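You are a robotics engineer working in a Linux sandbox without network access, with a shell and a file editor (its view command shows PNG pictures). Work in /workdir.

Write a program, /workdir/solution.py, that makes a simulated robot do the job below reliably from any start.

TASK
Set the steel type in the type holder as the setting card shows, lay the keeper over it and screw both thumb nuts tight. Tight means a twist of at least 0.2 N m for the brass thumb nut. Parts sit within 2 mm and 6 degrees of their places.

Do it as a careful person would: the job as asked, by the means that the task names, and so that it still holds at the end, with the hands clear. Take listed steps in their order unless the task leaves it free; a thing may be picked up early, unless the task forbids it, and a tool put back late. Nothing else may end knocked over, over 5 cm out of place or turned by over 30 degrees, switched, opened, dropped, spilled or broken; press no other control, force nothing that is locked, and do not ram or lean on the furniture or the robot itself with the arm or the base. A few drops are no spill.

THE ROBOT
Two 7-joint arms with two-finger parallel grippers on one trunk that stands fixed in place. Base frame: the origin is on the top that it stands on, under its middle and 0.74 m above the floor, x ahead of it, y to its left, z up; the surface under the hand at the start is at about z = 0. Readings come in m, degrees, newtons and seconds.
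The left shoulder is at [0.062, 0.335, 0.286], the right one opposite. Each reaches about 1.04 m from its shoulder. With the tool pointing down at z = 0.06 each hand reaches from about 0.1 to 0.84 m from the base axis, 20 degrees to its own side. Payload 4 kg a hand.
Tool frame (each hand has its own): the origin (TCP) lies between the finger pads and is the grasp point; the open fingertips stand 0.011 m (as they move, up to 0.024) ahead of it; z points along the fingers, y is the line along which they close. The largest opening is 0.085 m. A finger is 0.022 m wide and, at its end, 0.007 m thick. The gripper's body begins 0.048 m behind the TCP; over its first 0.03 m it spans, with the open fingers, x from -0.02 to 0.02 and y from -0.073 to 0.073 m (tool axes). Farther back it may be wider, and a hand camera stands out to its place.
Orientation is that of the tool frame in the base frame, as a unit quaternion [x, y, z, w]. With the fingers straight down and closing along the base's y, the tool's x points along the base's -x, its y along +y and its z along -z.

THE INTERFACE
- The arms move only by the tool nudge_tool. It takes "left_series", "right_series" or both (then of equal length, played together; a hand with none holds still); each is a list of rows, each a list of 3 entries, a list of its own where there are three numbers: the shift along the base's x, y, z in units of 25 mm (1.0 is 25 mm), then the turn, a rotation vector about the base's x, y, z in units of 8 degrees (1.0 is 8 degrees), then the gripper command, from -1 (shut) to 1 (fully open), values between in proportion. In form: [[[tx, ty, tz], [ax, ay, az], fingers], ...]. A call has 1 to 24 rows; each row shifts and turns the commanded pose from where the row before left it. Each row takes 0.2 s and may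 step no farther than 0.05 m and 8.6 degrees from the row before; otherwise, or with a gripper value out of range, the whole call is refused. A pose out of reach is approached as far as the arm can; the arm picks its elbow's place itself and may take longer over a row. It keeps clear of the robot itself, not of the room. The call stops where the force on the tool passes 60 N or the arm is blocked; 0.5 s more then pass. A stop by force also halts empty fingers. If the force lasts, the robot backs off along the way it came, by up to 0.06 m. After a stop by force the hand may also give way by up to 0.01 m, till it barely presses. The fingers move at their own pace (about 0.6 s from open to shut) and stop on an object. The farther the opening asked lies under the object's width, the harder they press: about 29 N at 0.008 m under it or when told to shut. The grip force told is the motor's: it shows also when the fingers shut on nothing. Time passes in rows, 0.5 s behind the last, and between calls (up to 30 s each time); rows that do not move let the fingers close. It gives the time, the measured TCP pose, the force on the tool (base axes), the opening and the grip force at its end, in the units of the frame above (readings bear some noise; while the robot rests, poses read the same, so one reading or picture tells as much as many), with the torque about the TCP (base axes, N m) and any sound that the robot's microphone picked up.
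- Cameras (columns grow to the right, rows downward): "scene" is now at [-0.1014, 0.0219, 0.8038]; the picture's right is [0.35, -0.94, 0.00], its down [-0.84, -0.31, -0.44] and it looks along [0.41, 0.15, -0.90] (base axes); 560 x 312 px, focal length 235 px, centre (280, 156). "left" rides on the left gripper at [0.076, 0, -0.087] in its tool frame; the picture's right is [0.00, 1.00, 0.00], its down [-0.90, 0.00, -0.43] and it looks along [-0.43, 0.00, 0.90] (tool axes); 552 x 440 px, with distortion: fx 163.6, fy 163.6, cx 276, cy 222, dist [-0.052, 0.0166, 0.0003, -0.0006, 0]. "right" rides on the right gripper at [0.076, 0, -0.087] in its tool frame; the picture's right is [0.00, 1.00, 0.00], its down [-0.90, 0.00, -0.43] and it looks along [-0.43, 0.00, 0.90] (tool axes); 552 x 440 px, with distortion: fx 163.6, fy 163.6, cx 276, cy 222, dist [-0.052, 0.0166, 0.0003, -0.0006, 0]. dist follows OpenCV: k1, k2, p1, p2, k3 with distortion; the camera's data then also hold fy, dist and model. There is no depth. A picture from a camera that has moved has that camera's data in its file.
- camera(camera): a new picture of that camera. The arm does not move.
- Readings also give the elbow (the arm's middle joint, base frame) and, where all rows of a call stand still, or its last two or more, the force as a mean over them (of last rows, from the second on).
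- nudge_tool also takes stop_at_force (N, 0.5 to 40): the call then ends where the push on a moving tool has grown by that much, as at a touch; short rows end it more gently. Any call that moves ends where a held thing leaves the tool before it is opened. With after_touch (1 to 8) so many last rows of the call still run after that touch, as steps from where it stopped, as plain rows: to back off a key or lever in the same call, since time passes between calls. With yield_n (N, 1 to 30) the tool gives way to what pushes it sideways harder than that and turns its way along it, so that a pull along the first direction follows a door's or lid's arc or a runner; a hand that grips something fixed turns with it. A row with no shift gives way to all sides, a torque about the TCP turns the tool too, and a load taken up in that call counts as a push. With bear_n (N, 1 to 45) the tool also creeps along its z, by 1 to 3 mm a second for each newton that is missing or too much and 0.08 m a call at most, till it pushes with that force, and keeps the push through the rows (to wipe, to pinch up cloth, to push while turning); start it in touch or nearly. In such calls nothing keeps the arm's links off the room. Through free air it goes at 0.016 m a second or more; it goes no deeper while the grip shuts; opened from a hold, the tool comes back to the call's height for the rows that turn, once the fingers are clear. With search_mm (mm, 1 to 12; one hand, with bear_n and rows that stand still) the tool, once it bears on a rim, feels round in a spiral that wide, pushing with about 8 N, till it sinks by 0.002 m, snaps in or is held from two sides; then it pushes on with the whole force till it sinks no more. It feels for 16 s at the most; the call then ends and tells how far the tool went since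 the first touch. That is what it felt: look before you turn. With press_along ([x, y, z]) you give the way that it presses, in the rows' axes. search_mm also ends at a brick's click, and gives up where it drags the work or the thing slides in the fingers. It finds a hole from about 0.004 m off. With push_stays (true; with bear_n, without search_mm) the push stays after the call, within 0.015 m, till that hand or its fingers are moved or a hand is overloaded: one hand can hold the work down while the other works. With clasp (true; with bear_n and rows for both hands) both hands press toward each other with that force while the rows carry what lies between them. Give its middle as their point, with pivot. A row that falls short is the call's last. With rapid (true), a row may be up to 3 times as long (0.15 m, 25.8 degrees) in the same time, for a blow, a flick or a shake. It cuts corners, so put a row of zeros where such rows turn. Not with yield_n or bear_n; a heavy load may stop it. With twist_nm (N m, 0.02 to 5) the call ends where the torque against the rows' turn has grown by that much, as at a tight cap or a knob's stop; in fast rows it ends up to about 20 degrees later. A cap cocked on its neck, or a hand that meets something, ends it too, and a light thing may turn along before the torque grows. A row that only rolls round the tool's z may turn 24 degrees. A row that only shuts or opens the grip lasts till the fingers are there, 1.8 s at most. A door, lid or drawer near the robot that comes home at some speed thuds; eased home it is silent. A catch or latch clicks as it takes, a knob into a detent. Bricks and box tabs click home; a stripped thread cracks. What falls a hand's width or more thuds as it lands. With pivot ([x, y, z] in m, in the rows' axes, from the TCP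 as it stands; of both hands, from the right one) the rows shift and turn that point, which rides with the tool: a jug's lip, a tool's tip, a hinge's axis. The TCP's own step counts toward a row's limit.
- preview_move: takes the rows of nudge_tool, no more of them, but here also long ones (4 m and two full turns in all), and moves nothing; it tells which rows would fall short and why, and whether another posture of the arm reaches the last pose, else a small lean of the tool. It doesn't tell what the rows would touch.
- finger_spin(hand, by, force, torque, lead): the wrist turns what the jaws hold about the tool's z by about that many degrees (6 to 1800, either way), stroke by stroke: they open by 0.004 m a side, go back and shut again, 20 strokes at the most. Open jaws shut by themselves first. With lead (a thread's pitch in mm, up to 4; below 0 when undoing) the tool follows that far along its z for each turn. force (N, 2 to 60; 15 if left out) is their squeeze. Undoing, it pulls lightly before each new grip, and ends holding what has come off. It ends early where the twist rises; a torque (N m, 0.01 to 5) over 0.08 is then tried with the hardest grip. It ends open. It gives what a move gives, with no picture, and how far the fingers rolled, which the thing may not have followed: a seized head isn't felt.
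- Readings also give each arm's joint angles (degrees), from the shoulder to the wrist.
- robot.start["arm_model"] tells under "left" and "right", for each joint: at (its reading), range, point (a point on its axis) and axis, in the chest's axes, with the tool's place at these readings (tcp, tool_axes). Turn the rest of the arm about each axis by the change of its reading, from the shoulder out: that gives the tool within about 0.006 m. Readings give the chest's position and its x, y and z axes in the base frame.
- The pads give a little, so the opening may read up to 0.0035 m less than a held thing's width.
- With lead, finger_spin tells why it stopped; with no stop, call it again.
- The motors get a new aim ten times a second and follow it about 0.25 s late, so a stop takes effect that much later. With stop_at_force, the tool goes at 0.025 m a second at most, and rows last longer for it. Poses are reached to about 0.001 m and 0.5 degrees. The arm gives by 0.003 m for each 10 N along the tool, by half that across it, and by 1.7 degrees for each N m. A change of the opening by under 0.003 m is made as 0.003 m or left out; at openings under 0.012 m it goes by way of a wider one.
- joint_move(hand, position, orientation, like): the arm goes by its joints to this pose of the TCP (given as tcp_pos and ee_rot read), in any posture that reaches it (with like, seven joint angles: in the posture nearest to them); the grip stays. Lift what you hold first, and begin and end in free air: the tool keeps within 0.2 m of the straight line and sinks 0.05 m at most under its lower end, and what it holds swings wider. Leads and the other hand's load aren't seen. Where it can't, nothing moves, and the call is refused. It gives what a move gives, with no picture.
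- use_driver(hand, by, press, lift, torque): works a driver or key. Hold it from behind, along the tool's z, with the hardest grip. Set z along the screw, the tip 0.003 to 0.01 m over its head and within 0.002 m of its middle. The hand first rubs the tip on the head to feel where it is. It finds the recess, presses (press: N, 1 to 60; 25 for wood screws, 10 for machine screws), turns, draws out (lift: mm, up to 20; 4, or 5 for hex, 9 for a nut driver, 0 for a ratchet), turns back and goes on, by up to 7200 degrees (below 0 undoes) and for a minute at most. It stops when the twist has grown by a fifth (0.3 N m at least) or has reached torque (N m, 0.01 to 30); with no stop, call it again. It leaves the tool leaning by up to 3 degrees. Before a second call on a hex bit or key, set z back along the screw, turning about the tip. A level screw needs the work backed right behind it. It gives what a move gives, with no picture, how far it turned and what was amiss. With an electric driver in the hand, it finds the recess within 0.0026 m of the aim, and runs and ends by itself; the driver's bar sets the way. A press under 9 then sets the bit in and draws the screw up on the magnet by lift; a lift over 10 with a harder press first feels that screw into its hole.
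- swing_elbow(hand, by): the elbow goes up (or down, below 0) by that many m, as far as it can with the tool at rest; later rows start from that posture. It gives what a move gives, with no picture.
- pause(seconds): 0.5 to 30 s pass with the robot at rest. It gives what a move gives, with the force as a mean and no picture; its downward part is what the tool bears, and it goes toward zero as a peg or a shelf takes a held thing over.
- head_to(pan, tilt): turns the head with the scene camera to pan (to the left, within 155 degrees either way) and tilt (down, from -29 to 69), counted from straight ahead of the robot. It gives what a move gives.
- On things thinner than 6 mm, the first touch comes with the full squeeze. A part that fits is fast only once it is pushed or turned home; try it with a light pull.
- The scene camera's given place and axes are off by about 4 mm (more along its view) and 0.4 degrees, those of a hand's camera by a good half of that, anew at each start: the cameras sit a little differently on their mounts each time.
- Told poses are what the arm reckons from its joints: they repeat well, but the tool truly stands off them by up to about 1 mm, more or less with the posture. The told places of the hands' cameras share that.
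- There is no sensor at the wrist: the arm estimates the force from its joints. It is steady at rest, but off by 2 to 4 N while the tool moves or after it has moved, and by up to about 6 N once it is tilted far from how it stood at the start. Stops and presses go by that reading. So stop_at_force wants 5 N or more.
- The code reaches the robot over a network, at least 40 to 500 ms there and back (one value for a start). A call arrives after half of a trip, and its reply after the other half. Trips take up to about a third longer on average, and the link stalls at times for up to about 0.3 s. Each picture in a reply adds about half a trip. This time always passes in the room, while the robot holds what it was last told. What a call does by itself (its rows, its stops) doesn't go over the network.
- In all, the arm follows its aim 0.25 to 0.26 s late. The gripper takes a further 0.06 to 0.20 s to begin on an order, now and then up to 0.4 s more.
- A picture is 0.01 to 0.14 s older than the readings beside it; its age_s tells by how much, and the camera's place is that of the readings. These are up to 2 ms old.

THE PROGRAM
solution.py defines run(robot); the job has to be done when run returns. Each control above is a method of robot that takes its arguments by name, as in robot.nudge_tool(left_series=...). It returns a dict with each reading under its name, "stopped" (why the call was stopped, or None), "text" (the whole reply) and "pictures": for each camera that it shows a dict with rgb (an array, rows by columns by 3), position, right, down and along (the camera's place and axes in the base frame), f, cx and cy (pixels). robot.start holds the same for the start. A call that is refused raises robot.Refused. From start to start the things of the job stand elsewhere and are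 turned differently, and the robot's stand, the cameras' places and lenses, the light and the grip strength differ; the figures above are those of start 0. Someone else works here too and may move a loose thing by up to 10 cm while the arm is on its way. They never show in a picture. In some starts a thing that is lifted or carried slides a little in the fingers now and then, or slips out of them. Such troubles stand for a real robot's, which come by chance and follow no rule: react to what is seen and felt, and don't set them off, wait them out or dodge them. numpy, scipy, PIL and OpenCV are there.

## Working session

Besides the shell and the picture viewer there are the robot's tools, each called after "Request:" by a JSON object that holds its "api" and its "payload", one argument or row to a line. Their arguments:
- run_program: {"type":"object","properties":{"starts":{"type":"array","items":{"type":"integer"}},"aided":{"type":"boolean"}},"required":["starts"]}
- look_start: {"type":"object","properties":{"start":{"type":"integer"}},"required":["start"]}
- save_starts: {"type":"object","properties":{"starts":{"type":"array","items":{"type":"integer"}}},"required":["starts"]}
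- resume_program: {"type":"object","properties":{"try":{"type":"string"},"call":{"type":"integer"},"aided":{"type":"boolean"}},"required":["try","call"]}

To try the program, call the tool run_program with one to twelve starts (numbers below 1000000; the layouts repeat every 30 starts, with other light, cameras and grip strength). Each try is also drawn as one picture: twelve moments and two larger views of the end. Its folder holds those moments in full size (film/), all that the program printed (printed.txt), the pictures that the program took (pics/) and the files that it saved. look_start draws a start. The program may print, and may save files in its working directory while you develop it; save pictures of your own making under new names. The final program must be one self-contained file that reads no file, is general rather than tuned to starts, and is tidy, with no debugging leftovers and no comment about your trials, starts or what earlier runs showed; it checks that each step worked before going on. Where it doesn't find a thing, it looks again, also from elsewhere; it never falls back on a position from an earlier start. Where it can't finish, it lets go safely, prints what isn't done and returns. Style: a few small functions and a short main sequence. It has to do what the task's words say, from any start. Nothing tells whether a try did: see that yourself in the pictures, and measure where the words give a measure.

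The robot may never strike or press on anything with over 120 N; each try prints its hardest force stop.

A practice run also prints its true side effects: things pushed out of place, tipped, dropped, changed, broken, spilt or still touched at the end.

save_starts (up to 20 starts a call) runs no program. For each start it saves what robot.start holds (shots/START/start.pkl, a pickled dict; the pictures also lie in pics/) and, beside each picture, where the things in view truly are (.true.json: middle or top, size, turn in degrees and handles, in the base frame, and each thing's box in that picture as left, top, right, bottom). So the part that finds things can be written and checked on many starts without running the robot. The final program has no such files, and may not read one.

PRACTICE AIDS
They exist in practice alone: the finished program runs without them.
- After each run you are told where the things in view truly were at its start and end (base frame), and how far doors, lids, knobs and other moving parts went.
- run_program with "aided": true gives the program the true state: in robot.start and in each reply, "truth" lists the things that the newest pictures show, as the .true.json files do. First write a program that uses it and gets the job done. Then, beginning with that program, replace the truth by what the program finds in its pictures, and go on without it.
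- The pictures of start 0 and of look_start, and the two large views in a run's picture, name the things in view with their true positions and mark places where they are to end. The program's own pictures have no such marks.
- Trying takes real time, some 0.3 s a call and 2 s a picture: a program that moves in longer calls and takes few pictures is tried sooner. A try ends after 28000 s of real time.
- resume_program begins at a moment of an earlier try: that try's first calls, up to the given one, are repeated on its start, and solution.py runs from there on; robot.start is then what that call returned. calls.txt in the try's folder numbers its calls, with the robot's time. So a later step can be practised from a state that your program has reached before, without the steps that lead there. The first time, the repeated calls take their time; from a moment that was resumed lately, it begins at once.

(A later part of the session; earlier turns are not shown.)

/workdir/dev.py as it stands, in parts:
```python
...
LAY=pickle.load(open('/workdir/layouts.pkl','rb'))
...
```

```bash
cd /workdir && cat src/handling.py src/job.py src/devlog.py
```

```text
# ---------------------------------------------------------------- taking and placing
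# A grip is (cost, hand pose, opening on the way down); a seat is a frame in the holder's frame.

LIFT = 0.06
KEEPER_BALLS = np.array([[x, 0, 0.016, 0.022] for x in (-0.105, -0.05, 0, 0.05, 0.105)])


def type_grips(where):
    """Pinches on the upper end of an upright type: by its front and back, or by its sides."""
    for turn in range(0, 360, 90):
        depth, width, opening, cost = (0.008, 0.012, 0.021, 18) if turn % 180 else (0.018, 0.017, 0.032, 0)
        for lean in range(-36, 37, 4):
            pose = np.r_[place_points(where, TYPE_TOP - depth * UP), heading(where) + turn, lean]
            axes, side = tool_axes(pose), np.sign(lean)
            corner = side * spin(pose[3])[:, 0] * (0.011 - 0.0001 * abs(lean))      # the pads' lowest corner
            yield cost + abs(lean), shifted(pose, corner + axes @ [0.011 * side, 0, -tip_ahead(width)]), opening


def flat_grips(part):
    """Grips from straight above on the middle of the keeper or a nut."""
    width = part.shape.size[1]
    tips = part.place[2] + 0.0065 if part.shape is NUT else max(part.place[2] - 0.003, 0.001)
    for turn in range(0, 360, 20 if part.shape is NUT else 180):
        for cost, play in ((0, 0.016), (20, 0.008)):
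            yield cost, np.r_[part.place[:2], tips + tip_ahead(width), heading(part.where) + turn, 0], width + play


def finger_points(pose, opening):
    """Points on the outside of the open fingers."""
    return place_points(tool_frame(pose), [
        [x, side * (opening / 2 + out), tip_ahead(opening) - back] for x in (-0.011, 0, 0.011) for side in (-1, 1)
        for back, out in ((0, 0), (0, 0.008), (0.012, 0.014), (0.025, 0.02), (0.04, 0.03))])


def carried(pose, old, new):
    """The hand pose that goes along when a frame is moved."""
    return hand_pose(new @ inv(old) @ tool_frame(pose))


def options(bench, part, grips, goals):
    """All ways to take a part to one of some frames: (cost, arm, pick, opening, goal), the best first."""
    others = [other for other in bench.things if other is not part and other.distance(part.place) > 0]
    ways = []
    for cost, pick, opening in grips:
        points = finger_points(pick, opening)
        gap = min(other.distance(points).min() for other in others)
        if gap > 0.001:
            ways += [(cost + 5000 * max(0, 0.006 - gap), pick, opening, goal) for goal in goals]
    stations = np.array([[pick, carried(pick, part.where, goal)] for _, pick, _, goal in ways]).reshape(-1, 2, 5)
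    poses = np.concatenate([stations, raised(stations, LIFT)]
                           + [stations[:, 1:] + [0, 0, 0, turn, 0] for turn in part.shape.swing], axis=1)
    found = []
    for arm in bench.arms if ways else []:
        roll = abs(arm.posture(poses.reshape(-1, 5))[2]).reshape(len(ways), -1).max(1)
        for (cost, *way), margin, twist in zip(ways, arm.margin(poses), roll):
            if margin > 0:
                found.append((cost + 1500 * max(0, 0.012 - margin) + 0.15 * max(0, twist - 90), arm, *way))
    return sorted(found, key=lambda option: option[0])


def approach(bench, part, ways):
    """Bring a hand over a part by the first way that the arm can follow to its end."""
    for _, arm, pick, opening, goal in ways[:15]:
        bench.use(arm)
        arm.rise_to(TRAVEL_HEIGHT)
        place = carried(pick, part.where, goal)
        there, on = arm.route(arm.pose, raised(pick, LIFT)), arm.route(raised(pick, LIFT), raised(place, LIFT))
        if there is not None and on is not None and arm.in_reach(
                np.vstack([there[::3], there[-1], pick, there[-1], on[::3], on[-1], place])):
            arm.opening = opening
            arm.go(there)
            return arm, pick, goal
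    raise Trouble(f"no hand can take the {part.shape.name} to its place")


def confirm(view, part):
    """A part's frame as a close picture shows it; None if it is not there."""
    if part.shape is TYPE:
        likeness, where = find_glyph(view, part.glyph, part.where, 0.005)
        return where if likeness > 0.7 else None
    where, fit = align([view], part.shape.edge, part.shape.outline, part.where, FLAT_SPREAD)
    return where if fit > 0.6 else None


def pick_up(arm, part, pick):
    """Take the part under the hand and lift it; returns its frame in the tool frame."""
    arm.go(raised(pick, 0.035), 0.0125)
    where = confirm(arm.look(), part)
    if where is None:
        raise Trouble(f"the {part.shape.name} is no longer where it was")
    pick, part.where = carried(pick, part.where, where), where
    arm.go(raised(pick, 0.03), 0.008)
    arm.steer(np.zeros(3), pick[:3], [0.02, 0.008, 0.0])
    held = inv(arm.tool) @ part.where
    if abs(arm.set_opening(0.0) - abs(held[1, :3]) @ part.shape.size) > 0.003 + 0.009 * (part.shape is NUT) * 1.3:
        raise Trouble(f"the fingers did not close on the {part.shape.name}")
    arm.load = KEEPER_BALLS if part.shape is KEEPER else FINGER_BALL
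    arm.go(raised(arm.pose, max(LIFT, TRAVEL_HEIGHT - arm.pose[2])), 0.02)
    return held


def take_aim(bench, arm, part, held, base, goal):
    """See the held part and what it is to go on in the same pictures; returns the part's frame in the tool."""
    for middle in varied(arm.viewpoints(base.corners(0.006), like=hand_pose(goal @ inv(held))), 10)[:6]:
        sides = [shifted(middle, side * tool_axes(middle)[:, 1]) for side in (-0.04, 0.04)]
        if arm.margin(sides) < 0 or arm.route(arm.pose, sides[0]) is None:
            continue
        views = [arm.look(side) for side in sides]
        if arm.read("width") < 0.006:
            raise Slipped("a part slipped out of the fingers")
        where, fit = align(views, base.shape.edge, base.shape.outline, base.where, [.003, .003, .001, 0, 0, 1], 3.0)
        if fit > 0.7:
            bench.shift(base, where)
        elif not find_again(bench, base, views):
            continue
        seen = see_held_type(views, part.glyph, held) if part.shape is TYPE else see_held_flat(views, part.shape, held)
        if seen is not None:
            return seen
    raise Trouble(f"the {part.shape.name} in the hand and the {base.shape.name} cannot be made out")


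def see_held_flat(views, shape, held):
    spread = [0.001, 0.001, 0.002, 1, 3, 1] if shape is KEEPER else [0.001, 0.001, 0.001, 0, 0, 0]
    held, fit = align(views, shape.edge, shape.outline, held, spread, 8.0, held=True)
    return held if fit > 0.55 else None


def insert(bench, arm, part, held, base, goal):
    """Lower a held part onto its seat till it has entered; returns the seat's frame."""
    seat = inv(base.where) @ goal
    mouth, end, enough = part.shape.entry
    for nudge in ([0, 0], [0, 0], [1, 0], [-1, 0], [0, 1], [0, -1]):
        held = take_aim(bench, arm, part, held, base, base.where @ seat)
        goal = moved(base.where, np.r_[nudge, 0] * 0.0013) @ seat
        place = hand_pose(goal @ inv(held))
        place[:3] = np.r_[goal[:2, 3], mouth] - tool_axes(place) @ held[:3, 3]
        arm.travel(raised(place, 0.045))
        arm.steer(held[:3, 3], np.r_[goal[:2, 3], mouth], [0.027, 0.012, 0.003])
        if end + arm.feel_down(held[:3, 3], end) < enough:
            return goal
        arm.go(raised(arm.pose, 0.045), 0.01)
    raise Trouble(f"the {part.shape.name} does not go onto its seat")


def let_go(arm, play):
    arm.set_opening(float(arm.read("width")) + play)
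    arm.load = FINGER_BALL
    arm.go(raised(arm.pose, 0.045), 0.015)


TYPE.entry, KEEPER.entry, NUT.entry = (0.0228, 0.017, 0.0195), (0.053, 0.034, 0.04), (0.053, 0.044, 0.0517)
TYPE.swing, KEEPER.swing, NUT.swing = [], [], [-45, -90, -135, -175]


# ---------------------------------------------------------------- the job

def pocket(bench, index):
    return moved(bench.holder.where, POCKETS[index])


def set_type(bench, piece, index):
    arm, pick, goal = approach(bench, piece, options(bench, piece, type_grips(piece.where), [pocket(bench, index)]))
    held = pick_up(arm, piece, pick)
    piece.where = insert(bench, arm, piece, held, bench.holder, goal)
    let_go(arm, 0.01)
    likeness, where = find_glyph(arm.look(), piece.glyph, pocket(bench, index), 0.003)
    if likeness < 0.7:
        raise Trouble("a piece of type does not stand in its pocket")


def set_line(bench, line):
    def side(index):
        ways = options(bench, line[index], type_grips(line[index].where), [pocket(bench, index)])
        return bool(ways) and ways[0][1] is not first

    first = bench.busy
    for index in sorted(range(len(line)), key=side):
        set_type(bench, line[index], index)


def lay_keeper(bench):
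    keeper = bench.keeper
    locate(bench, keeper)
    goals = [moved(bench.holder.where, [0, 0, KEEPER_SEATED, 0, 0, turn]) for turn in (0, 180)]
    arm, pick, goal = approach(bench, keeper, options(bench, keeper, flat_grips(keeper), goals))
    held = pick_up(arm, keeper, pick)
    keeper.where = insert(bench, arm, keeper, held, bench.holder, goal)
    let_go(arm, 0.016)
    for view in bench.views(keeper.corners(0.01)):
        where, fit = align([view], KEEPER.edge, KEEPER.outline, keeper.where, [.003, .003, .003, 0, 2, 1])
        if fit > 0.7:
            keeper.where = where
            return
    raise Trouble("the keeper does not lie on the holder")


def nut_ways(bench, nut, stud):
    goals = [moved(bench.holder.where, STUDS[stud] + [0, 0, turn]) for turn in range(0, 360, 20)]
    grips = list(flat_grips(nut))
    return options(bench, nut, grips, goals)


def screw_nut(bench, nut, stud):
    locate(bench, nut)
    arm, pick, goal = approach(bench, nut, nut_ways(bench, nut, stud))
    held = pick_up(arm, nut, pick)
    nut.where = insert(bench, arm, nut, held, bench.keeper, goal)
    start = arm.pose
    for _ in range(6):
        arm.reply = bench.robot.finger_spin(hand=arm.side, by=1800, force=15, torque=0.35, lead=1.25)
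        if "rose to the torque" in arm.reply["text"]:
            break
    arm.aim = arm.tool
    let_go(arm, 0.012)


def screw_nuts(bench):
    def cost(nuts):
        return sum(min([way[0] for way in nut_ways(bench, nut, stud)[:1]] + [1000]) for stud, nut in enumerate(nuts))

    for stud, nut in enumerate(min(bench.nuts, bench.nuts[::-1], key=cost)):
        screw_nut(bench, nut, stud)


def run(robot):
    bench = Bench(robot)
    try:
        survey(bench)
        line = choose_type(bench, read_card(bench))
        set_line(bench, line)
        lay_keeper(bench)
        screw_nuts(bench)
    except Trouble as trouble:
        print(trouble)
    bench.busy.park()


# ======================= development only =======================
import pickle, time, traceback, sys
np.set_printoptions(precision=2, suppress=True, linewidth=220)
T0 = time.time(); LOG = []; SHOTS = []; DEV = dict(truth=[], bench=None, clock=0)
def say(*a): LOG.append(f"[{DEV['clock']:.0f}s {time.time()-T0:.0f}] " + ' '.join(str(x) for x in a))
def mm(v): return np.round(np.asarray(v) * 1000, 1).tolist()
class Proxy:
    def __init__(self, robot): self._r = robot; self.n = 0
    def __getattr__(self, name):
        f = getattr(self._r, name)
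        if name in ('start', 'Refused'): return f
        def call(**k):
            r = f(**k); self.n += 1
            DEV['clock'] = r.get('clock', DEV['clock'])
            if name == 'camera': DEV['truth'] = r.get('truth') or []
            if r.get('stopped'): say('    #', self.n, name, 'STOP', r['stopped'][:110])
            if name == 'finger_spin': say('    #', self.n, 'spin', mm(r[k['hand'] + '_tcp_pos']), r[k['hand'] + '_width'], [l for l in r['text'].split('\n') if 'rolled' in l or 'twist' in l or 'turn' in l][:3])
            if name == 'preview_move' and 'fall short' in r['text']: say('    preview:', r['text'][:300].replace('\n', ' | '))
            if r.get('sound') or r.get('sounds'): say('    #', self.n, 'SOUND', r.get('sound') or r.get('sounds'))
            return r
        return call
KEY = {'holder': 'type holder', 'keeper': 'keeper', 'nut': 'thumb nut', 'type': ' type', 'type block': 'block'}
def true_of(shape, where):
    c = place_points(where, shape.size * UP / 2)
    T = [t for t in DEV['truth'] if (t['name'].endswith(' type') if shape is TYPE else KEY[shape.name] in t['name'] and 'leaflet' not in t['name'])]
    if not T: return None
    t = min(T, key=lambda t: norm(np.array(t['centre']) - c))
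    return t if norm(np.array(t['centre']) - c) < .035 else None
def err(shape, where):
    t = true_of(shape, where)
    if t is None: return 'n/a'
    d = place_points(where, shape.size * UP / 2) - t['centre']
    return f"{t['name']} err {mm(d[:2] if shape is HOLDER else d)} yaw {wrap(heading(where) - t.get('yaw', 0)):.1f} tilt {t.get('tilt')}"
def tilt(where): return round(float(np.degrees(np.arccos(np.clip(where[2, 2], -1, 1)))), 1)
def hook(name, after=None, before=None, owner=None):
    old = getattr(owner, name) if owner else globals()[name]
    def new(*a, **k):
        if before: before(*a, **k)
        r = old(*a, **k)
        if after: after(r, *a, **k)
        return r
    setattr(owner, name, new) if owner else globals().__setitem__(name, new)
def _look(v, arm, pose=None):
    v.index = len(SHOTS)
    SHOTS.append(dict(tag=sys._getframe(2).f_code.co_name + '/' + sys._getframe(3).f_code.co_name, side=arm.side, pic=v.data, tcp=arm.read('tcp_pos'), rot=arm.read('ee_rot'), width=v.opening, q=arm.read('joint angles'), truth=DEV['truth'], pose=arm.pose, mount=arm.lens.mount.copy(), mat=arm.lens.mat, call=arm.robot.n))
hook('look', _look, owner=Arm)
hook('__init__', lambda r, b, robot: DEV.update(bench=b), owner=Bench)
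hook('take_stock', lambda r, b, v: say('stock', r, r and [(t.shape.name, mm(t.place[:2]), round(heading(t.where))) for t in b.things], r and ('card', mm(b.card[:2, 3]), round(heading(b.card)))))
hook('calibrate', lambda r, b, arm: say('calibrated', arm.side, arm.lens.mount * [1e3, 1e3, 1e3, 1, 1, 1, 100], err(HOLDER, b.holder.where), 'shot', len(SHOTS)))
hook('find_again', lambda r, b, t, v, *a: say('find_again', t.shape.name, r, err(t.shape, t.where), 'shot', v[0].index))
hook('read_glyphs', lambda r, v, b: say('read_glyphs', r is not None, 'shot', v.index))
def _assign(r, cost):
    L = -cost; rest = np.delete(L, r[1], axis=1)
    say('likeness', L[r], 'best spare', rest.max(1) if rest.size else None)
hook('linear_sum_assignment', _assign)
hook('approach', lambda r, b, part, ways: say('== call', b.robot.n, part.shape.name, r[0].side, 'pick', r[1], 'cost', round(ways[0][0]), 'of', len(ways), 'q', np.round(r[0].read('joint angles')).astype(int).tolist()))
hook('confirm', lambda r, v, part: say('  confirm', None if r is None else (mm(r[:3, 3] - part.place), err(part.shape, r)), 'shot', v.index))
hook('pick_up', lambda r, arm, part, pick: say('  picked w', arm.read('width')))
def _aim(r, b, arm, part, held, base, goal):
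    d = inv(held) @ r
    say('  aim shot', len(SHOTS) - 1, 'change', mm(r[:3, 3] - held[:3, 3]), Rotation.from_matrix(r[:3, :3] @ held[:3, :3].T).as_rotvec(degrees=True), '| held', err(part.shape, arm.tool @ r), '| base', err(base.shape, base.where), 'z', mm(base.place[2]))
    DEV['aim'] = part, r
hook('take_aim', _aim)
def _before_feel(arm, point, z, *a, **k):
    if not DEV.get('aided') or not DEV.get('probe', True): return
    part, held = DEV['aim']; arm.look(); t = true_of(part.shape, arm.tool @ held); h = [x for x in DEV['truth'] if x['name'] == 'type holder']
    if t and h:
        H = flat_frame(*h[0]['centre'][:2], 0, h[0]['yaw']); c = place_points(inv(H), t['centre'])
        c[0] -= {TYPE: (np.round(c[0] / .016 - .5) + .5) * .016, KEEPER: 0, NUT: .105 * np.sign(c[0])}[part.shape]
        e = arm.tool @ held; axis = H[:3, :3].T @ e[:3, 2] * part.shape.size[2] / 2
        cam = H[:3, :3].T @ arm.tool[:3, 0]
        say('  HOVER', part.shape.name, 'centre', mm(c), 'foot', mm(c - axis), 'tilt', t['tilt'], 'est', tilt(e), 'yaw', round(wrap(t['yaw'] - h[0]['yaw']), 1), 'cam', np.round(cam[:2], 1).tolist(), 'zerr', mm(place_points(e, part.shape.size * UP / 2)[2] - t['centre'][2]))
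hook('feel_down', lambda r, arm, point, z, *a, **k: say('  felt to', mm(z + r), 'F', arm.read('ft_force')), _before_feel, owner=Arm)
_fg = find_glyph
def find_glyph(view, glyph, where, reach):
    r = _fg(view, glyph, where, reach); who = sys._getframe(1).f_code.co_name
    if who not in ('<listcomp>', 'read_block'): say('     glyph', who, round(r[0], 2), mm((inv(where) @ r[1])[:2, 3]), err(TYPE, r[1]) if 'set' in who else '')
    return r
hook('find_foot', lambda r, v, where: say('     foot', round(r[0], 2), mm(place_points(inv(where), r[2]) - r[1])))
_al = align
def align(views, channel, outline, where, spread, *a, **k):
    r = _al(views, channel, outline, where, spread, *a, **k)
    say('     align', sys._getframe(1).f_code.co_name, round(r[1], 2), mm((inv(where) @ r[0])[:3, 3]), Rotation.from_matrix((inv(where) @ r[0])[:3, :3]).as_rotvec(degrees=True))
    return r
_ti = Trouble.__init__
Trouble.__init__ = lambda self, *a: (say('TROUBLE', *a, 'call', DEV['bench'].robot.n), _ti(self, *a))[1]
_run = run
def run(robot):
    DEV['aided'] = bool(robot.start.get('truth'))
    try: _run(Proxy(robot))
    except Exception:
        say(traceback.format_exc()); print(traceback.format_exc()[-600:])
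    finally:
        say('end'); pickle.dump(SHOTS, open('shots.pkl', 'wb')); open('log.txt', 'w').write('\n'.join(LOG) + '\n')
```

```bash
cd /workdir && cat dev.py shots.py tools.py tmp/t26.py; ls runs | tail -20; nproc
```

```text
import sys, pickle, numpy as np
sys.path.insert(0,'/workdir')
from shots import *
from scipy.spatial.transform import Rotation
np.set_printoptions(precision=2,suppress=True,linewidth=220,legacy='1.25')
def use(*names):
    g={}
    exec(compile(''.join(open(f'/workdir/src/{n}.py').read() for n in names),'src','exec'),g)
    return g
LAY=pickle.load(open('/workdir/layouts.pkl','rb'))
def view_of(g,s,lens):
    v=g['View'](s['pic'],lens,g['frame'](s['tcp'],Rotation.from_quat(s['rot']).as_matrix()),s['width']); v.s=s; return v
def views_of(g,S,tags,lenses=None):
    lenses=lenses if lenses is not None else {}
    return [view_of(g,s,lenses.setdefault(s['side'],g['Lens']())) for s in S if s['tag'] in tags]
import pickle, glob, cv2, numpy as np
from tools import *
def shots(run):
    return pickle.load(open(glob.glob(f'/workdir/runs/{run:03d}_*/shots.pkl')[0],'rb'))
def show(S,out,crop=(176,120,376,320),k=2.5,cols=4,gamma=0.7):
    ims=[]
    for s in S:
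        im=s['pic']['rgb'][crop[1]:crop[3],crop[0]:crop[2]]
        im=(255*(im/255.)**gamma).astype(np.uint8)
        im=up(im,k); cv2.putText(im,f"{s['tag']} {s.get('name','')} {s['side'][0]} {s.get('turn','')} {s.get('lean','')}",(5,16),0,.55,(255,255,0),1); ims.append(im)
    while len(ims)%cols: ims.append(np.zeros_like(ims[0]))
    save(out,np.vstack([np.hstack(ims[i:i+cols]) for i in range(0,len(ims),cols)]))
def all_runs(*nums):
    for n in nums:
        for f in sorted(glob.glob(f'/workdir/runs/{n:03d}_*/shots.pkl')):
            yield f.split('/')[-2], pickle.load(open(f,'rb'))
def cam_axes(p): return np.array([p['right'],p['down'],p['along']]).T
import cv2, numpy as np, pickle, json
def load(s): return pickle.load(open(f'/workdir/shots/{s}/start.pkl','rb'))
def up(im,k): return cv2.resize(im,None,fx=k,fy=k,interpolation=cv2.INTER_CUBIC)
def save(n,im): cv2.imwrite(n,im[...,::-1] if im.ndim==3 else im)
def rd(n): return cv2.imread(n)[...,::-1].copy()
def sheet(files,out,k=1.5,cols=2,crop=None,flip=True):
    ims=[]
    for f in files:
        im=rd(f) if isinstance(f,str) else f
        if crop: im=im[crop[1]:crop[3],crop[0]:crop[2]]
        if flip: im=im[::-1,::-1]
        im=up(np.ascontiguousarray(im),k)
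        if isinstance(f,str): cv2.putText(im,f.split('/')[-1][:-4],(5,16),0,.5,(255,255,0),1)
        ims.append(im)
    while len(ims)%cols: ims.append(np.zeros_like(ims[0]))
    save(out,np.vstack([np.hstack(ims[i:i+cols]) for i in range(0,len(ims),cols)]))
def pic(path):
    c=json.load(open(path[:-4]+'.json')); c={k:(np.array(v) if isinstance(v,list) else v) for k,v in c.items()}; c['rgb']=rd(path); return c
def project(c,P):
    d=np.asarray(P,float)-c['position']; z=d@c['along']; x=d@c['right']/z; y=d@c['down']/z
    k1,k2,p1,p2,k3=c.get('dist',np.zeros(5)); r=x*x+y*y; s=1+r*(k1+r*(k2+r*k3))
    return np.stack([c['f']*(x*s+2*p1*x*y+p2*(r+2*x*x))+c['cx'],c.get('fy',c['f'])*(y*s+p1*(r+2*y*y)+2*p2*x*y)+c['cy']],-1)
def ortho(c,cx,cy,z,w,h,res=.0002,yaw=0):
    u,v=np.meshgrid((np.arange(int(w/res))+.5)*res-w/2,(np.arange(int(h/res))+.5)*res-h/2)
    a=np.radians(yaw); X=-v;Y=-u
    P=np.stack([cx+X*np.cos(a)-Y*np.sin(a),cy+X*np.sin(a)+Y*np.cos(a),z+0*u],-1)
    m=project(c,P).astype(np.float32)
    im=cv2.remap(c['rgb'],m[...,0],m[...,1],cv2.INTER_CUBIC)
    return im
def grid(im,res,step=.01):
    im=im.copy();h,w=im.shape[:2]
    for i in range(-40,41):
        x=int(round(w/2+i*step/res));y=int(round(h/2+i*step/res))
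        if 0<=x<w: im[::6,x]=(255,0,0) if i else (255,255,0)
        if 0<=y<h: im[y,::6]=(255,0,0) if i else (255,255,0)
    return im
from dev import *
g=use('motion','camera','things','glyphs','bench','handling','job'); globals().update(g)
import time
class R:
    def __init__(s,n): s.start=load(n)
for n in range(30):
    L=LAY[n]; b=Bench(R(n)); t0=time.time()
    b.holder=Thing(HOLDER,flat_frame(*L['holder'],0,-90)); b.keeper=Thing(KEEPER,flat_frame(*L['keeper'][:2],.018,L['keeper'][2]))
    b.blocks=[Thing(BLOCK,flat_frame(*L[k][:2],0,L[k][2])) for k in 'AB']; b.nuts=[Thing(NUT,flat_frame(*x[:2],0,-180)) for x in L['nuts']]
    cards=[flat_frame(c[1],c[2],0,c[3])@frame([0,-.0965,0]) for c in L['cards']]
    face=lattice(.42,.3,.01).reshape(-1,3)+[0,.15,0]
    for a in b.arms:
        if cards: a.boards=cKDTree(np.vstack([place_points(c@BOARD_FACE,face) for c in cards]))
    T=[Thing(TYPE,moved(k.where,s)) for k in b.blocks for s in SLOTS]; b.types=T
    line=[T[i] for i in (6,3,11,12,0,5,7,9,13,2)]
    out=[]
    for i,p in enumerate(line):
        w=options(b,p,type_grips(p.where),[pocket(b,i)])
        if not w: out.append('NONE'); continue
        c,arm,pick,op,goal=w[0]; place=carried(pick,p.where,goal)
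        vp=arm.viewpoints(b.holder.corners(.006),like=place)
        vp=[m for m in varied(vp,10)[:6] if arm.margin([shifted(m,s*tool_axes(m)[:,1]) for s in (-.04,.04)])>=0]
        out.append(f"{arm.side[0]}{'F' if op>.03 else 'S'}{pick[4]:.0f}/{c:.0f}"+(f"[{wrap(vp[0][3]-place[3]):.0f},{vp[0][4]-place[4]:.0f},{vp[0][2]*100:.0f}]" if vp else '[none]'))
    k=options(b,b.keeper,flat_grips(b.keeper),[moved(b.holder.where,[0,0,.0365,0,0,t]) for t in (0,180)])
    out.append('K '+(f'{k[0][1].side[0]}{k[0][0]:.0f}' if k else 'NONE'))
    b.keeper.where=moved(b.holder.where,[0,0,.0365])
    out.append(str([[(lambda w: f'{w[0][1].side[0]}{w[0][0]:.0f}' if w else None)(nut_ways(b,nut,s)) for s in (0,1)] for nut in b.nuts]))
    out.append('cal '+str([len(varied(a.viewpoints(b.holder.corners(.012)))) for a in b.arms]))
    out.append('blk '+str([min([round(v[2]*100) for a in b.arms for v in a.viewpoints(k.corners(.012)+.025*UP,nearest=.125)[:1]]) for k in b.blocks]))
    for c,cc in zip(cards,L['cards']):
        if 'sett' in cc[0]:
            row=moved(c@BOARD_FACE,[0,ROW_HEIGHT,0]); corners=place_points(row,[[u,v,0] for u in np.linspace(-.21,.21,7) for v in (-.04,.04)])
            out.append('card '+str([(lambda v: (len(v),round(v[0][2]*100),v[0][4]) if len(v) else 0)(a.viewpoints(corners,row[:3,:3]@unit(np.array([0,.4,1])),.2)) for a in b.arms]))
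    print(n,' '.join(out),f'{time.time()-t0:.1f}')
009_start3
009_start6
010_start6
011_start10
011_start11
011_start12
011_start13
011_start14
011_start15
011_start16
011_start6
011_start7
011_start8
012_start21
012_start22
012_start24
012_start26
012_start29
012_start4
013_start24
2
```

View /workdir/start0/pics/000_scene.png

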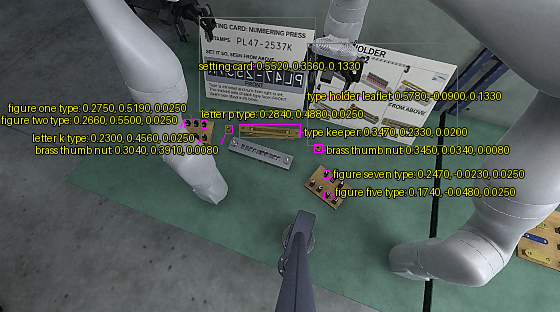

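```bash
cd /workdir && ./py tmp/t26.py 2>&1 | cut -c1-330; ./py -c "
from dev import *
for n in range(30):
    L=LAY[n]; print(n, np.round(L['holder'],3), 'K',np.round(L['keeper'],2), 'A',np.round(L['A'],2),'B',np.round(L['B'],2),'N',np.round([x[:2] for x in L['nuts']],3).tolist())
"
```

```text
0 rF24/24[0,-24,21] lS-24/46[-150,32,10] rF0/0[0,0,21] rF0/3[0,0,21] lF-12/23[-60,19,10] rF28/37[0,-28,21] rF0/0[0,0,21] rF0/4[0,0,21] rF0/8[0,0,21] lF-4/14[-60,12,10] K r0 [[None, 'l17'], ['r1', 'r0']] cal [1, 6] blk [9, 9] card [0, (70, 19, 45.0)] 1.4
1 lF0/0[0,0,21] rF0/6[60,8,10] lF4/4[0,-4,21] lF8/11[0,-8,21] lF0/0[0,0,21] lF0/0[0,0,21] lF8/8[0,-8,21] lF16/20[0,-16,21] lF16/16[0,-16,21] lF0/0[0,0,21] K l0 [['l1', 'l0'], ['r11', None]] cal [6, 1] blk [9, 9] card [(176, 22, -22.5), (85, 22, -22.5)] 1.6
2 rF4/5[0,-4,21] rF20/22[0,-20,21] rF0/7[0,0,21] lF0/11[-60,8,10] rF16/16[0,-16,21] rF8/9[0,-8,21] rF0/2[0,0,21] lF0/4[-60,8,10] lF0/2[-60,8,10] rF4/4[0,-4,21] K r0 [[None, 'l6'], ['r1', 'r0']] cal [2, 6] blk [9, 9] card [0, (46, 26, -37.5)] 1.2
3 lF0/1[0,0,21] lF-4/16[0,4,21] lF24/38[0,-24,21] rS-24/47[none] lF0/10[0,0,21] lF0/6[0,0,21] lF24/31[0,-24,21] rS-28/48[none] rS-28/48[none] lF0/2[0,0,21] K l0 [['l0', 'l6'], [None, None]] cal [7, 1] blk [9, 9] card [(61, 22, -22.5), (76, 22, -22.5)] 1.5
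4 rF4/5[0,-4,21] rF20/24[0,-20,21] rF0/9[0,0,21] lF0/11[-60,8,10] lF4/22[-60,4,10] rF12/12[0,-12,21] rF0/5[0,0,21] lF0/4[-60,8,10] lF0/2[-60,8,10] lF-16/24[-60,24,10] K r0 [['r1', 'r0'], ['r1', 'r0']] cal [2, 6] blk [11, 9] 1.0
5 rF0/0[0,0,21] rF12/12[0,-12,21] lF0/12[-60,8,10] lF0/11[-60,8,10] rF16/16[0,-16,21] rF0/0[0,0,21] lF0/6[-60,8,10] lF0/4[-60,8,10] lF0/2[-60,8,10] rF4/4[0,-4,21] K r0 [['r1', 'r0'], ['r1', 'r0']] cal [2, 6] blk [9, 9] 1.0
6 rS-12/40[0,12,11] rF12/22[0,-12,21] rF-4/16[0,4,21] lF-8/18[-60,15,10] rF8/8[0,-8,21] rF0/13[0,0,21] lF0/10[-60,8,10] lF0/8[-60,8,10] lF0/9[-60,8,10] rF0/0[0,0,21] K r0 [[None, 'l15'], ['r1', 'r1']] cal [2, 7] blk [9, 9] card [0, (31, 28, -37.5)] 1.2
7 rF4/4[0,-4,21] rF20/22[0,-20,21] lF0/12[-60,8,10] lF0/11[-60,8,10] lF-4/25[-60,12,10] rF8/10[0,-8,21] rF0/4[0,0,21] lF0/4[-60,8,10] lF0/2[-60,8,10] rF8/13[0,-8,21] K r0 [['r1', 'r0'], ['r1', 'r0']] cal [2, 6] blk [9, 9] card [0, (28, 25, 37.5)] 1.4
8 rS-20/46[0,20,11] lS-28/48[30,36,10] lF0/12[-60,8,10] lF0/11[-60,8,10] lF-4/21[-60,12,10] lS-32/50[30,39,10] lF0/6[-60,8,10] lF0/4[-60,8,10] lF0/2[-60,8,10] rF8/8[0,-8,21] K r0 [[None, 'l8'], ['r1', 'r0']] cal [2, 6] blk [9, 9] card [0, (11, 28, 30.0)] 1.4
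9 rS-16/43[0,16,11] rF12/23[0,-12,21] lF-8/20[-60,15,10] lF-8/18[-60,15,10] rF8/8[0,-8,21] rF0/15[0,0,21] lF0/10[-60,8,10] lF0/8[-60,8,10] lF0/6[-60,8,10] rF0/0[0,0,21] K r0 [[None, 'l16'], ['r1', 'r1']] cal [2, 7] blk [9, 9] 1.1
10 rF4/6[0,-4,21] rF20/26[0,-20,21] rF0/9[0,0,21] lF0/11[-60,8,10] lF-4/21[-60,12,10] rF12/12[0,-12,21] rF0/3[0,0,21] lF0/4[-60,8,10] lF0/2[-60,8,10] rF12/14[0,-12,21] K r0 [['r13', 'l5'], ['r1', 'r0']] cal [2, 6] blk [11, 9] card [0, (11, 28, 30.0)] 1.6
11 rF20/34[0,-20,21] lS-24/46[-150,32,10] rF0/0[0,0,21] rF0/1[0,0,21] lS-20/45[-150,28,10] rF28/43[0,-28,21] rF0/0[0,0,21] rF0/2[0,0,21] rF0/6[0,0,21] lF0/19[120,8,10] K r0 [[None, None], ['r1', 'r0']] cal [1, 6] blk [9, 9] card [0, (15, 28, 30.0)] 1.5
12 rF0/0[0,0,21] rF16/16[0,-16,21] lF0/12[-60,8,10] lF0/11[-60,8,10] lF-28/28[-60,35,10] rF4/5[0,-4,21] lF0/6[-60,8,10] lF0/4[-60,8,10] lF0/2[-60,8,10] lF-12/22[-60,20,10] K r0 [['r1', 'r0'], ['r4', 'l2']] cal [2, 6] blk [12, 9] card [0, (72, 17, 45.0)] 1.1
13 lF0/0[0,0,21] rF0/6[60,8,10] lF8/11[0,-8,21] lF16/16[0,-16,21] lF0/2[0,0,21] lF0/3[0,0,21] lF12/12[0,-12,21] rF-8/19[60,15,10] lF20/20[0,-20,21] lF0/0[0,0,21] K l0 [['l1', 'l0'], ['r8', None]] cal [6, 1] blk [9, 9] card [(179, 22, -22.5), (84, 22, -22.5)] 1.8
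14 rF4/4[0,-4,21] rF20/22[0,-20,21] lF0/12[-60,8,10] lF0/11[-60,8,10] rF12/15[0,-12,21] rF8/8[0,-8,21] lF0/6[-60,8,10] lF0/4[-60,8,10] lF0/2[-60,8,10] rF4/4[0,-4,21] K r0 [[None, 'l2'], ['r1', 'r0']] cal [2, 6] blk [9, 9] card [0, (71, 19, 45.0)] 1.2
15 rS-4/29[0,4,11] rF12/12[0,-12,21] lF-8/20[-60,15,10] lF-8/18[-60,15,10] rF8/8[0,-8,21] rF0/16[0,0,21] lF0/10[-60,8,10] lF0/8[-60,8,10] lF0/6[-60,8,10] rF0/0[0,0,21] K r0 [[None, 'l14'], ['r1', 'r1']] cal [2, 7] blk [9, 9] card [0, (37, 25, -30.0)] 1.5
16 rF8/8[0,-8,21] rF24/32[0,-24,21] rF0/10[0,0,21] lF0/11[-60,8,10] lF0/11[-60,8,10] rF12/18[0,-12,21] lF0/6[-60,8,10] lF0/4[-60,8,10] lF0/2[-60,8,10] lF0/10[-60,8,10] K r0 [['r1', 'r0'], ['r1', 'r0']] cal [2, 6] blk [9, 9] card [0, (17, 28, 30.0)] 1.5
17 rF0/0[0,0,21] rF12/12[0,-12,21] lF0/12[-60,8,10] lF0/11[-60,8,10] rF12/15[0,-12,21] rF0/0[0,0,21] lF0/6[-60,8,10] lF0/4[-60,8,10] lF0/2[-60,8,10] rF4/4[0,-4,21] K r0 [[None, 'l2'], ['r1', 'r0']] cal [2, 6] blk [9, 9] card [0, (87, 19, 45.0)] 1.5
18 rF12/25[0,-12,21] rF28/36[0,-28,21] rF0/0[0,0,21] rF0/3[0,0,21] rF24/35[0,-24,21] rF16/24[0,-16,21] rF0/0[0,0,21] rF0/1[0,0,21] rF0/7[0,0,21] rF16/16[0,-16,21] K r0 [[None, 'l16'], ['r1', 'r0']] cal [1, 6] blk [9, 9] card [0, (26, 25, 37.5)] 1.3
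19 rF0/0[0,0,21] rF16/18[0,-16,21] rF0/10[0,0,21] lF0/11[-60,8,10] rF16/16[0,-16,21] rF8/8[0,-8,21] lF0/6[-60,8,10] lF0/4[-60,8,10] lF0/2[-60,8,10] rF4/4[0,-4,21] K r0 [[None, 'l2'], ['r1', 'r0']] cal [2, 6] blk [9, 9] 1.0
20 rF4/4[0,-4,21] rF20/20[0,-20,21] rF0/8[0,0,21] lF0/9[-45,8,16] lF-12/23[90,4,16] rF8/8[0,-8,21] rF0/0[0,0,21] lF0/4[-45,8,16] lF0/2[-45,8,16] rF16/16[0,-16,21] K r0 [[None, 'l6'], ['r1', 'r0']] cal [1, 6] blk [11, 9] 1.0
21 rF20/25[0,-20,21] lS-24/46[-150,32,10] rF0/1[0,0,21] rF0/4[0,0,21] lS-20/45[-150,28,10] rF24/29[0,-24,21] rF0/0[0,0,21] rF0/0[0,0,21] rF0/7[0,0,21] rF24/33[0,-24,21] K r0 [[None, 'l16'], ['r1', 'r0']] cal [1, 6] blk [9, 9] 1.1
22 lF0/0[0,0,21] rF0/6[60,8,10] lF16/30[0,-16,21] rF-4/21[-90,4,11] lF0/7[0,0,21] lF0/0[0,0,21] lF12/12[0,-12,21] lF24/30[0,-24,21] lF28/37[0,-28,21] lF0/0[0,0,21] K l0 [['l1', 'l0'], ['r8', None]] cal [6, 1] blk [9, 9] card [(125, 22, -22.5), (155, 22, -22.5)] 1.3
23 rF4/4[0,-4,21] rF20/22[0,-20,21] rF0/3[0,0,21] rF0/8[0,0,21] lF0/15[-60,8,10] rF8/8[0,-8,21] rF0/0[0,0,21] lF0/4[-60,8,10] lF0/2[-60,8,10] rF8/8[0,-8,21] K r0 [[None, 'l5'], ['r1', 'r0']] cal [2, 6] blk [9, 9] card [0, (11, 30, 30.0)] 1.4
24 rS-16/44[0,16,11] rF20/37[0,-20,21] rF-4/14[0,4,21] lF-8/18[-60,15,10] rF16/21[0,-16,21] lS-32/50[-150,39,10] rF0/7[0,0,21] lF0/8[-60,8,10] lF0/6[-60,8,10] rF4/7[0,-4,21] K r0 [['r1', 'r1'], ['r1', 'r1']] cal [2, 7] blk [9, 9] card [0, (30, 22, -22.5)] 1.4
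25 rF8/8[0,-8,21] rF24/24[0,-24,21] rF0/8[0,0,21] lF0/9[-45,8,16] lF-4/18[90,-3,16] rF12/12[0,-12,21] rF0/0[0,0,21] rF0/3[0,0,21] lF0/2[-45,8,16] rF12/12[0,-12,21] K r0 [[None, 'l11'], ['r1', 'r0']] cal [1, 6] blk [9, 9] card [0, (21, 22, 37.5)] 1.3
26 rF0/18[0,0,21] rF16/16[0,-16,21] rF-4/14[0,4,21] lF-8/18[-60,15,10] rF16/21[0,-16,21] rS0/42[0,0,11] rF0/4[0,0,21] lF0/8[-60,8,10] lF0/6[-60,8,10] rF4/4[0,-4,21] K r0 [[None, None], ['r1', 'r1']] cal [2, 7] blk [9, 9] card [0, (78, 26, -37.5)] 1.4
27 rS-4/29[0,4,11] rF8/9[0,-8,21] rF0/1[0,0,21] rF0/6[0,0,21] rF8/8[0,-8,21] rF-4/21[0,4,21] rF0/0[0,0,21] rF0/3[0,0,21] lF0/2[-60,8,10] rF0/0[0,0,21] K r0 [['r11', 'l8'], ['r13', 'l2']] cal [2, 6] blk [11, 9] card [0, (28, 29, -37.5)] 1.4
28 rF0/0[0,0,21] rF16/16[0,-16,21] rF0/4[0,0,21] rF0/8[0,0,21] rF20/20[0,-20,21] rF4/4[0,-4,21] rF0/0[0,0,21] rF0/2[0,0,21] lF0/2[-45,8,16] rF8/8[0,-8,21] K r0 [[None, 'l7'], ['r1', 'r0']] cal [1, 6] blk [9, 9] card [(2, 22, -22.5), (141, 19, 45.0)] 1.3
29 lF-36/36[90,28,16] lF-36/45[90,28,16] rF0/0[0,0,21] rF0/3[0,0,21] rF20/20[0,-20,21] lS-32/50[-135,39,16] rF0/0[0,0,21] lF0/4[-45,8,16] lF0/2[-45,8,16] rF8/8[0,-8,21] K r0 [[None, 'l4'], ['r1', 'r0']] cal [1, 6] blk [9, 9] 1.2
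0 [0.24 0.23] K [  0.35   0.23 -76.  ] A [  0.25   0.51 -74.  ] B [   0.21   -0.04 -110.  ] N [[0.304, 0.391], [0.345, 0.034]]
1 [ 0.24 -0.17] K [   0.38   -0.18 -112.  ] A [  0.25   0.05 -91.  ] B [   0.24   -0.39 -102.  ] N [[0.374, 0.056], [0.338, -0.343]]
2 [0.24 0.13] K [  0.34   0.12 -95.  ] A [   0.22    0.4  -113.  ] B [   0.22   -0.11 -104.  ] N [[0.361, 0.332], [0.359, -0.089]]
3 [ 0.2  -0.22] K [  0.28  -0.19 -79.  ] A [  0.15   0.07 -86.  ] B [  0.22  -0.51 -88.  ] N [[0.284, -0.019], [0.321, -0.351]]
4 [0.24 0.13] K [  0.39   0.16 -87.  ] A [  0.24   0.42 -69.  ] B [   0.17   -0.11 -105.  ] N [[0.305, 0.305], [0.379, -0.081]]
5 [0.24 0.13] K [   0.34    0.11 -108.  ] A [  0.25   0.36 -74.  ] B [   0.2    -0.16 -126.  ] N [[0.352, 0.297], [0.341, -0.048]]
6 [0.2  0.13] K [   0.32    0.15 -111.  ] A [   0.19    0.37 -113.  ] B [  0.11  -0.12 -86.  ] N [[0.321, 0.334], [0.372, -0.009]]
7 [0.24 0.13] K [  0.36   0.12 -80.  ] A [  0.23   0.42 -87.  ] B [  0.21  -0.13 -73.  ] N [[0.303, 0.291], [0.322, -0.093]]
8 [0.24 0.13] K [  0.34   0.13 -88.  ] A [   0.22    0.42 -124.  ] B [  0.16  -0.11 -85.  ] N [[0.35, 0.332], [0.394, -0.032]]
9 [0.2  0.13] K [  0.28   0.11 -88.  ] A [   0.19    0.37 -115.  ] B [  0.19  -0.16 -77.  ] N [[0.315, 0.349], [0.298, -0.099]]
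10 [0.24 0.13] K [  0.34   0.14 -99.  ] A [  0.24   0.43 -80.  ] B [   0.24   -0.14 -109.  ] N [[0.363, 0.311], [0.422, -0.002]]
11 [0.24 0.23] K [  0.33   0.22 -80.  ] A [   0.23    0.52 -106.  ] B [   0.21   -0.03 -108.  ] N [[0.289, 0.388], [0.325, 0.03]]
12 [0.24 0.13] K [   0.4     0.15 -103.  ] A [  0.23   0.4  -55.  ] B [  0.19  -0.13 -73.  ] N [[0.305, 0.199], [0.289, -0.115]]
13 [ 0.24 -0.17] K [   0.36   -0.19 -113.  ] A [  0.28   0.11 -89.  ] B [  0.27  -0.41 -92.  ] N [[0.334, -0.031], [0.363, -0.377]]
14 [0.24 0.13] K [   0.39    0.16 -111.  ] A [   0.26    0.38 -118.  ] B [  0.17  -0.12 -70.  ] N [[0.39, 0.341], [0.363, -0.06]]
15 [0.2  0.13] K [  0.28   0.12 -86.  ] A [   0.2     0.36 -104.  ] B [  0.15  -0.15 -81.  ] N [[0.325, 0.357], [0.334, -0.082]]
16 [0.24 0.13] K [   0.34    0.12 -103.  ] A [  0.26   0.42 -60.  ] B [   0.17   -0.12 -115.  ] N [[0.332, 0.279], [0.319, -0.073]]
17 [0.24 0.13] K [   0.34    0.13 -102.  ] A [  0.25   0.36 -76.  ] B [   0.2    -0.14 -103.  ] N [[0.413, 0.332], [0.33, -0.055]]
18 [0.24 0.23] K [   0.36    0.21 -100.  ] A [  0.2    0.46 -96.  ] B [  0.23  -0.04 -92.  ] N [[0.373, 0.453], [0.278, 0.068]]
19 [0.24 0.13] K [  0.35   0.12 -91.  ] A [   0.26    0.39 -102.  ] B [   0.16   -0.12 -126.  ] N [[0.382, 0.316], [0.348, -0.054]]
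20 [0.29 0.18] K [  0.4    0.18 -90.  ] A [  0.23   0.42 -69.  ] B [  0.23  -0.1  -73.  ] N [[0.358, 0.381], [0.356, -0.059]]
21 [0.24 0.23] K [   0.35    0.2  -107.  ] A [  0.16   0.51 -79.  ] B [  0.21  -0.04 -63.  ] N [[0.296, 0.456], [0.449, 0.119]]
22 [ 0.24 -0.17] K [   0.38   -0.17 -108.  ] A [  0.19   0.05 -60.  ] B [  0.25  -0.44 -56.  ] N [[0.38, 0.035], [0.413, -0.348]]
23 [0.24 0.13] K [  0.33   0.12 -99.  ] A [  0.26   0.4  -92.  ] B [  0.13  -0.05 -94.  ] N [[0.363, 0.327], [0.251, -0.058]]
24 [0.2  0.13] K [  0.3    0.15 -86.  ] A [   0.21    0.42 -120.  ] B [   0.22   -0.16 -102.  ] N [[0.309, 0.302], [0.322, -0.051]]
25 [0.29 0.18] K [  0.4    0.21 -90.  ] A [  0.23   0.43 -88.  ] B [  0.22  -0.09 -62.  ] N [[0.316, 0.439], [0.386, 0.003]]
26 [0.2  0.13] K [  0.26   0.18 -90.  ] A [  0.19   0.39 -77.  ] B [  0.17  -0.1  -62.  ] N [[0.302, 0.347], [0.35, -0.066]]
27 [0.24 0.13] K [  0.32   0.14 -90.  ] A [   0.2     0.35 -100.  ] B [  0.14  -0.02 -77.  ] N [[0.347, 0.317], [0.244, -0.131]]
28 [0.29 0.18] K [  0.4    0.17 -91.  ] A [  0.22   0.4  -76.  ] B [  0.21  -0.06 -71.  ] N [[0.35, 0.401], [0.327, -0.005]]
29 [0.29 0.18] K [  0.4    0.21 -90.  ] A [   0.2     0.42 -109.  ] B [   0.21   -0.06 -129.  ] N [[0.382, 0.377], [0.416, -0.02]]
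```

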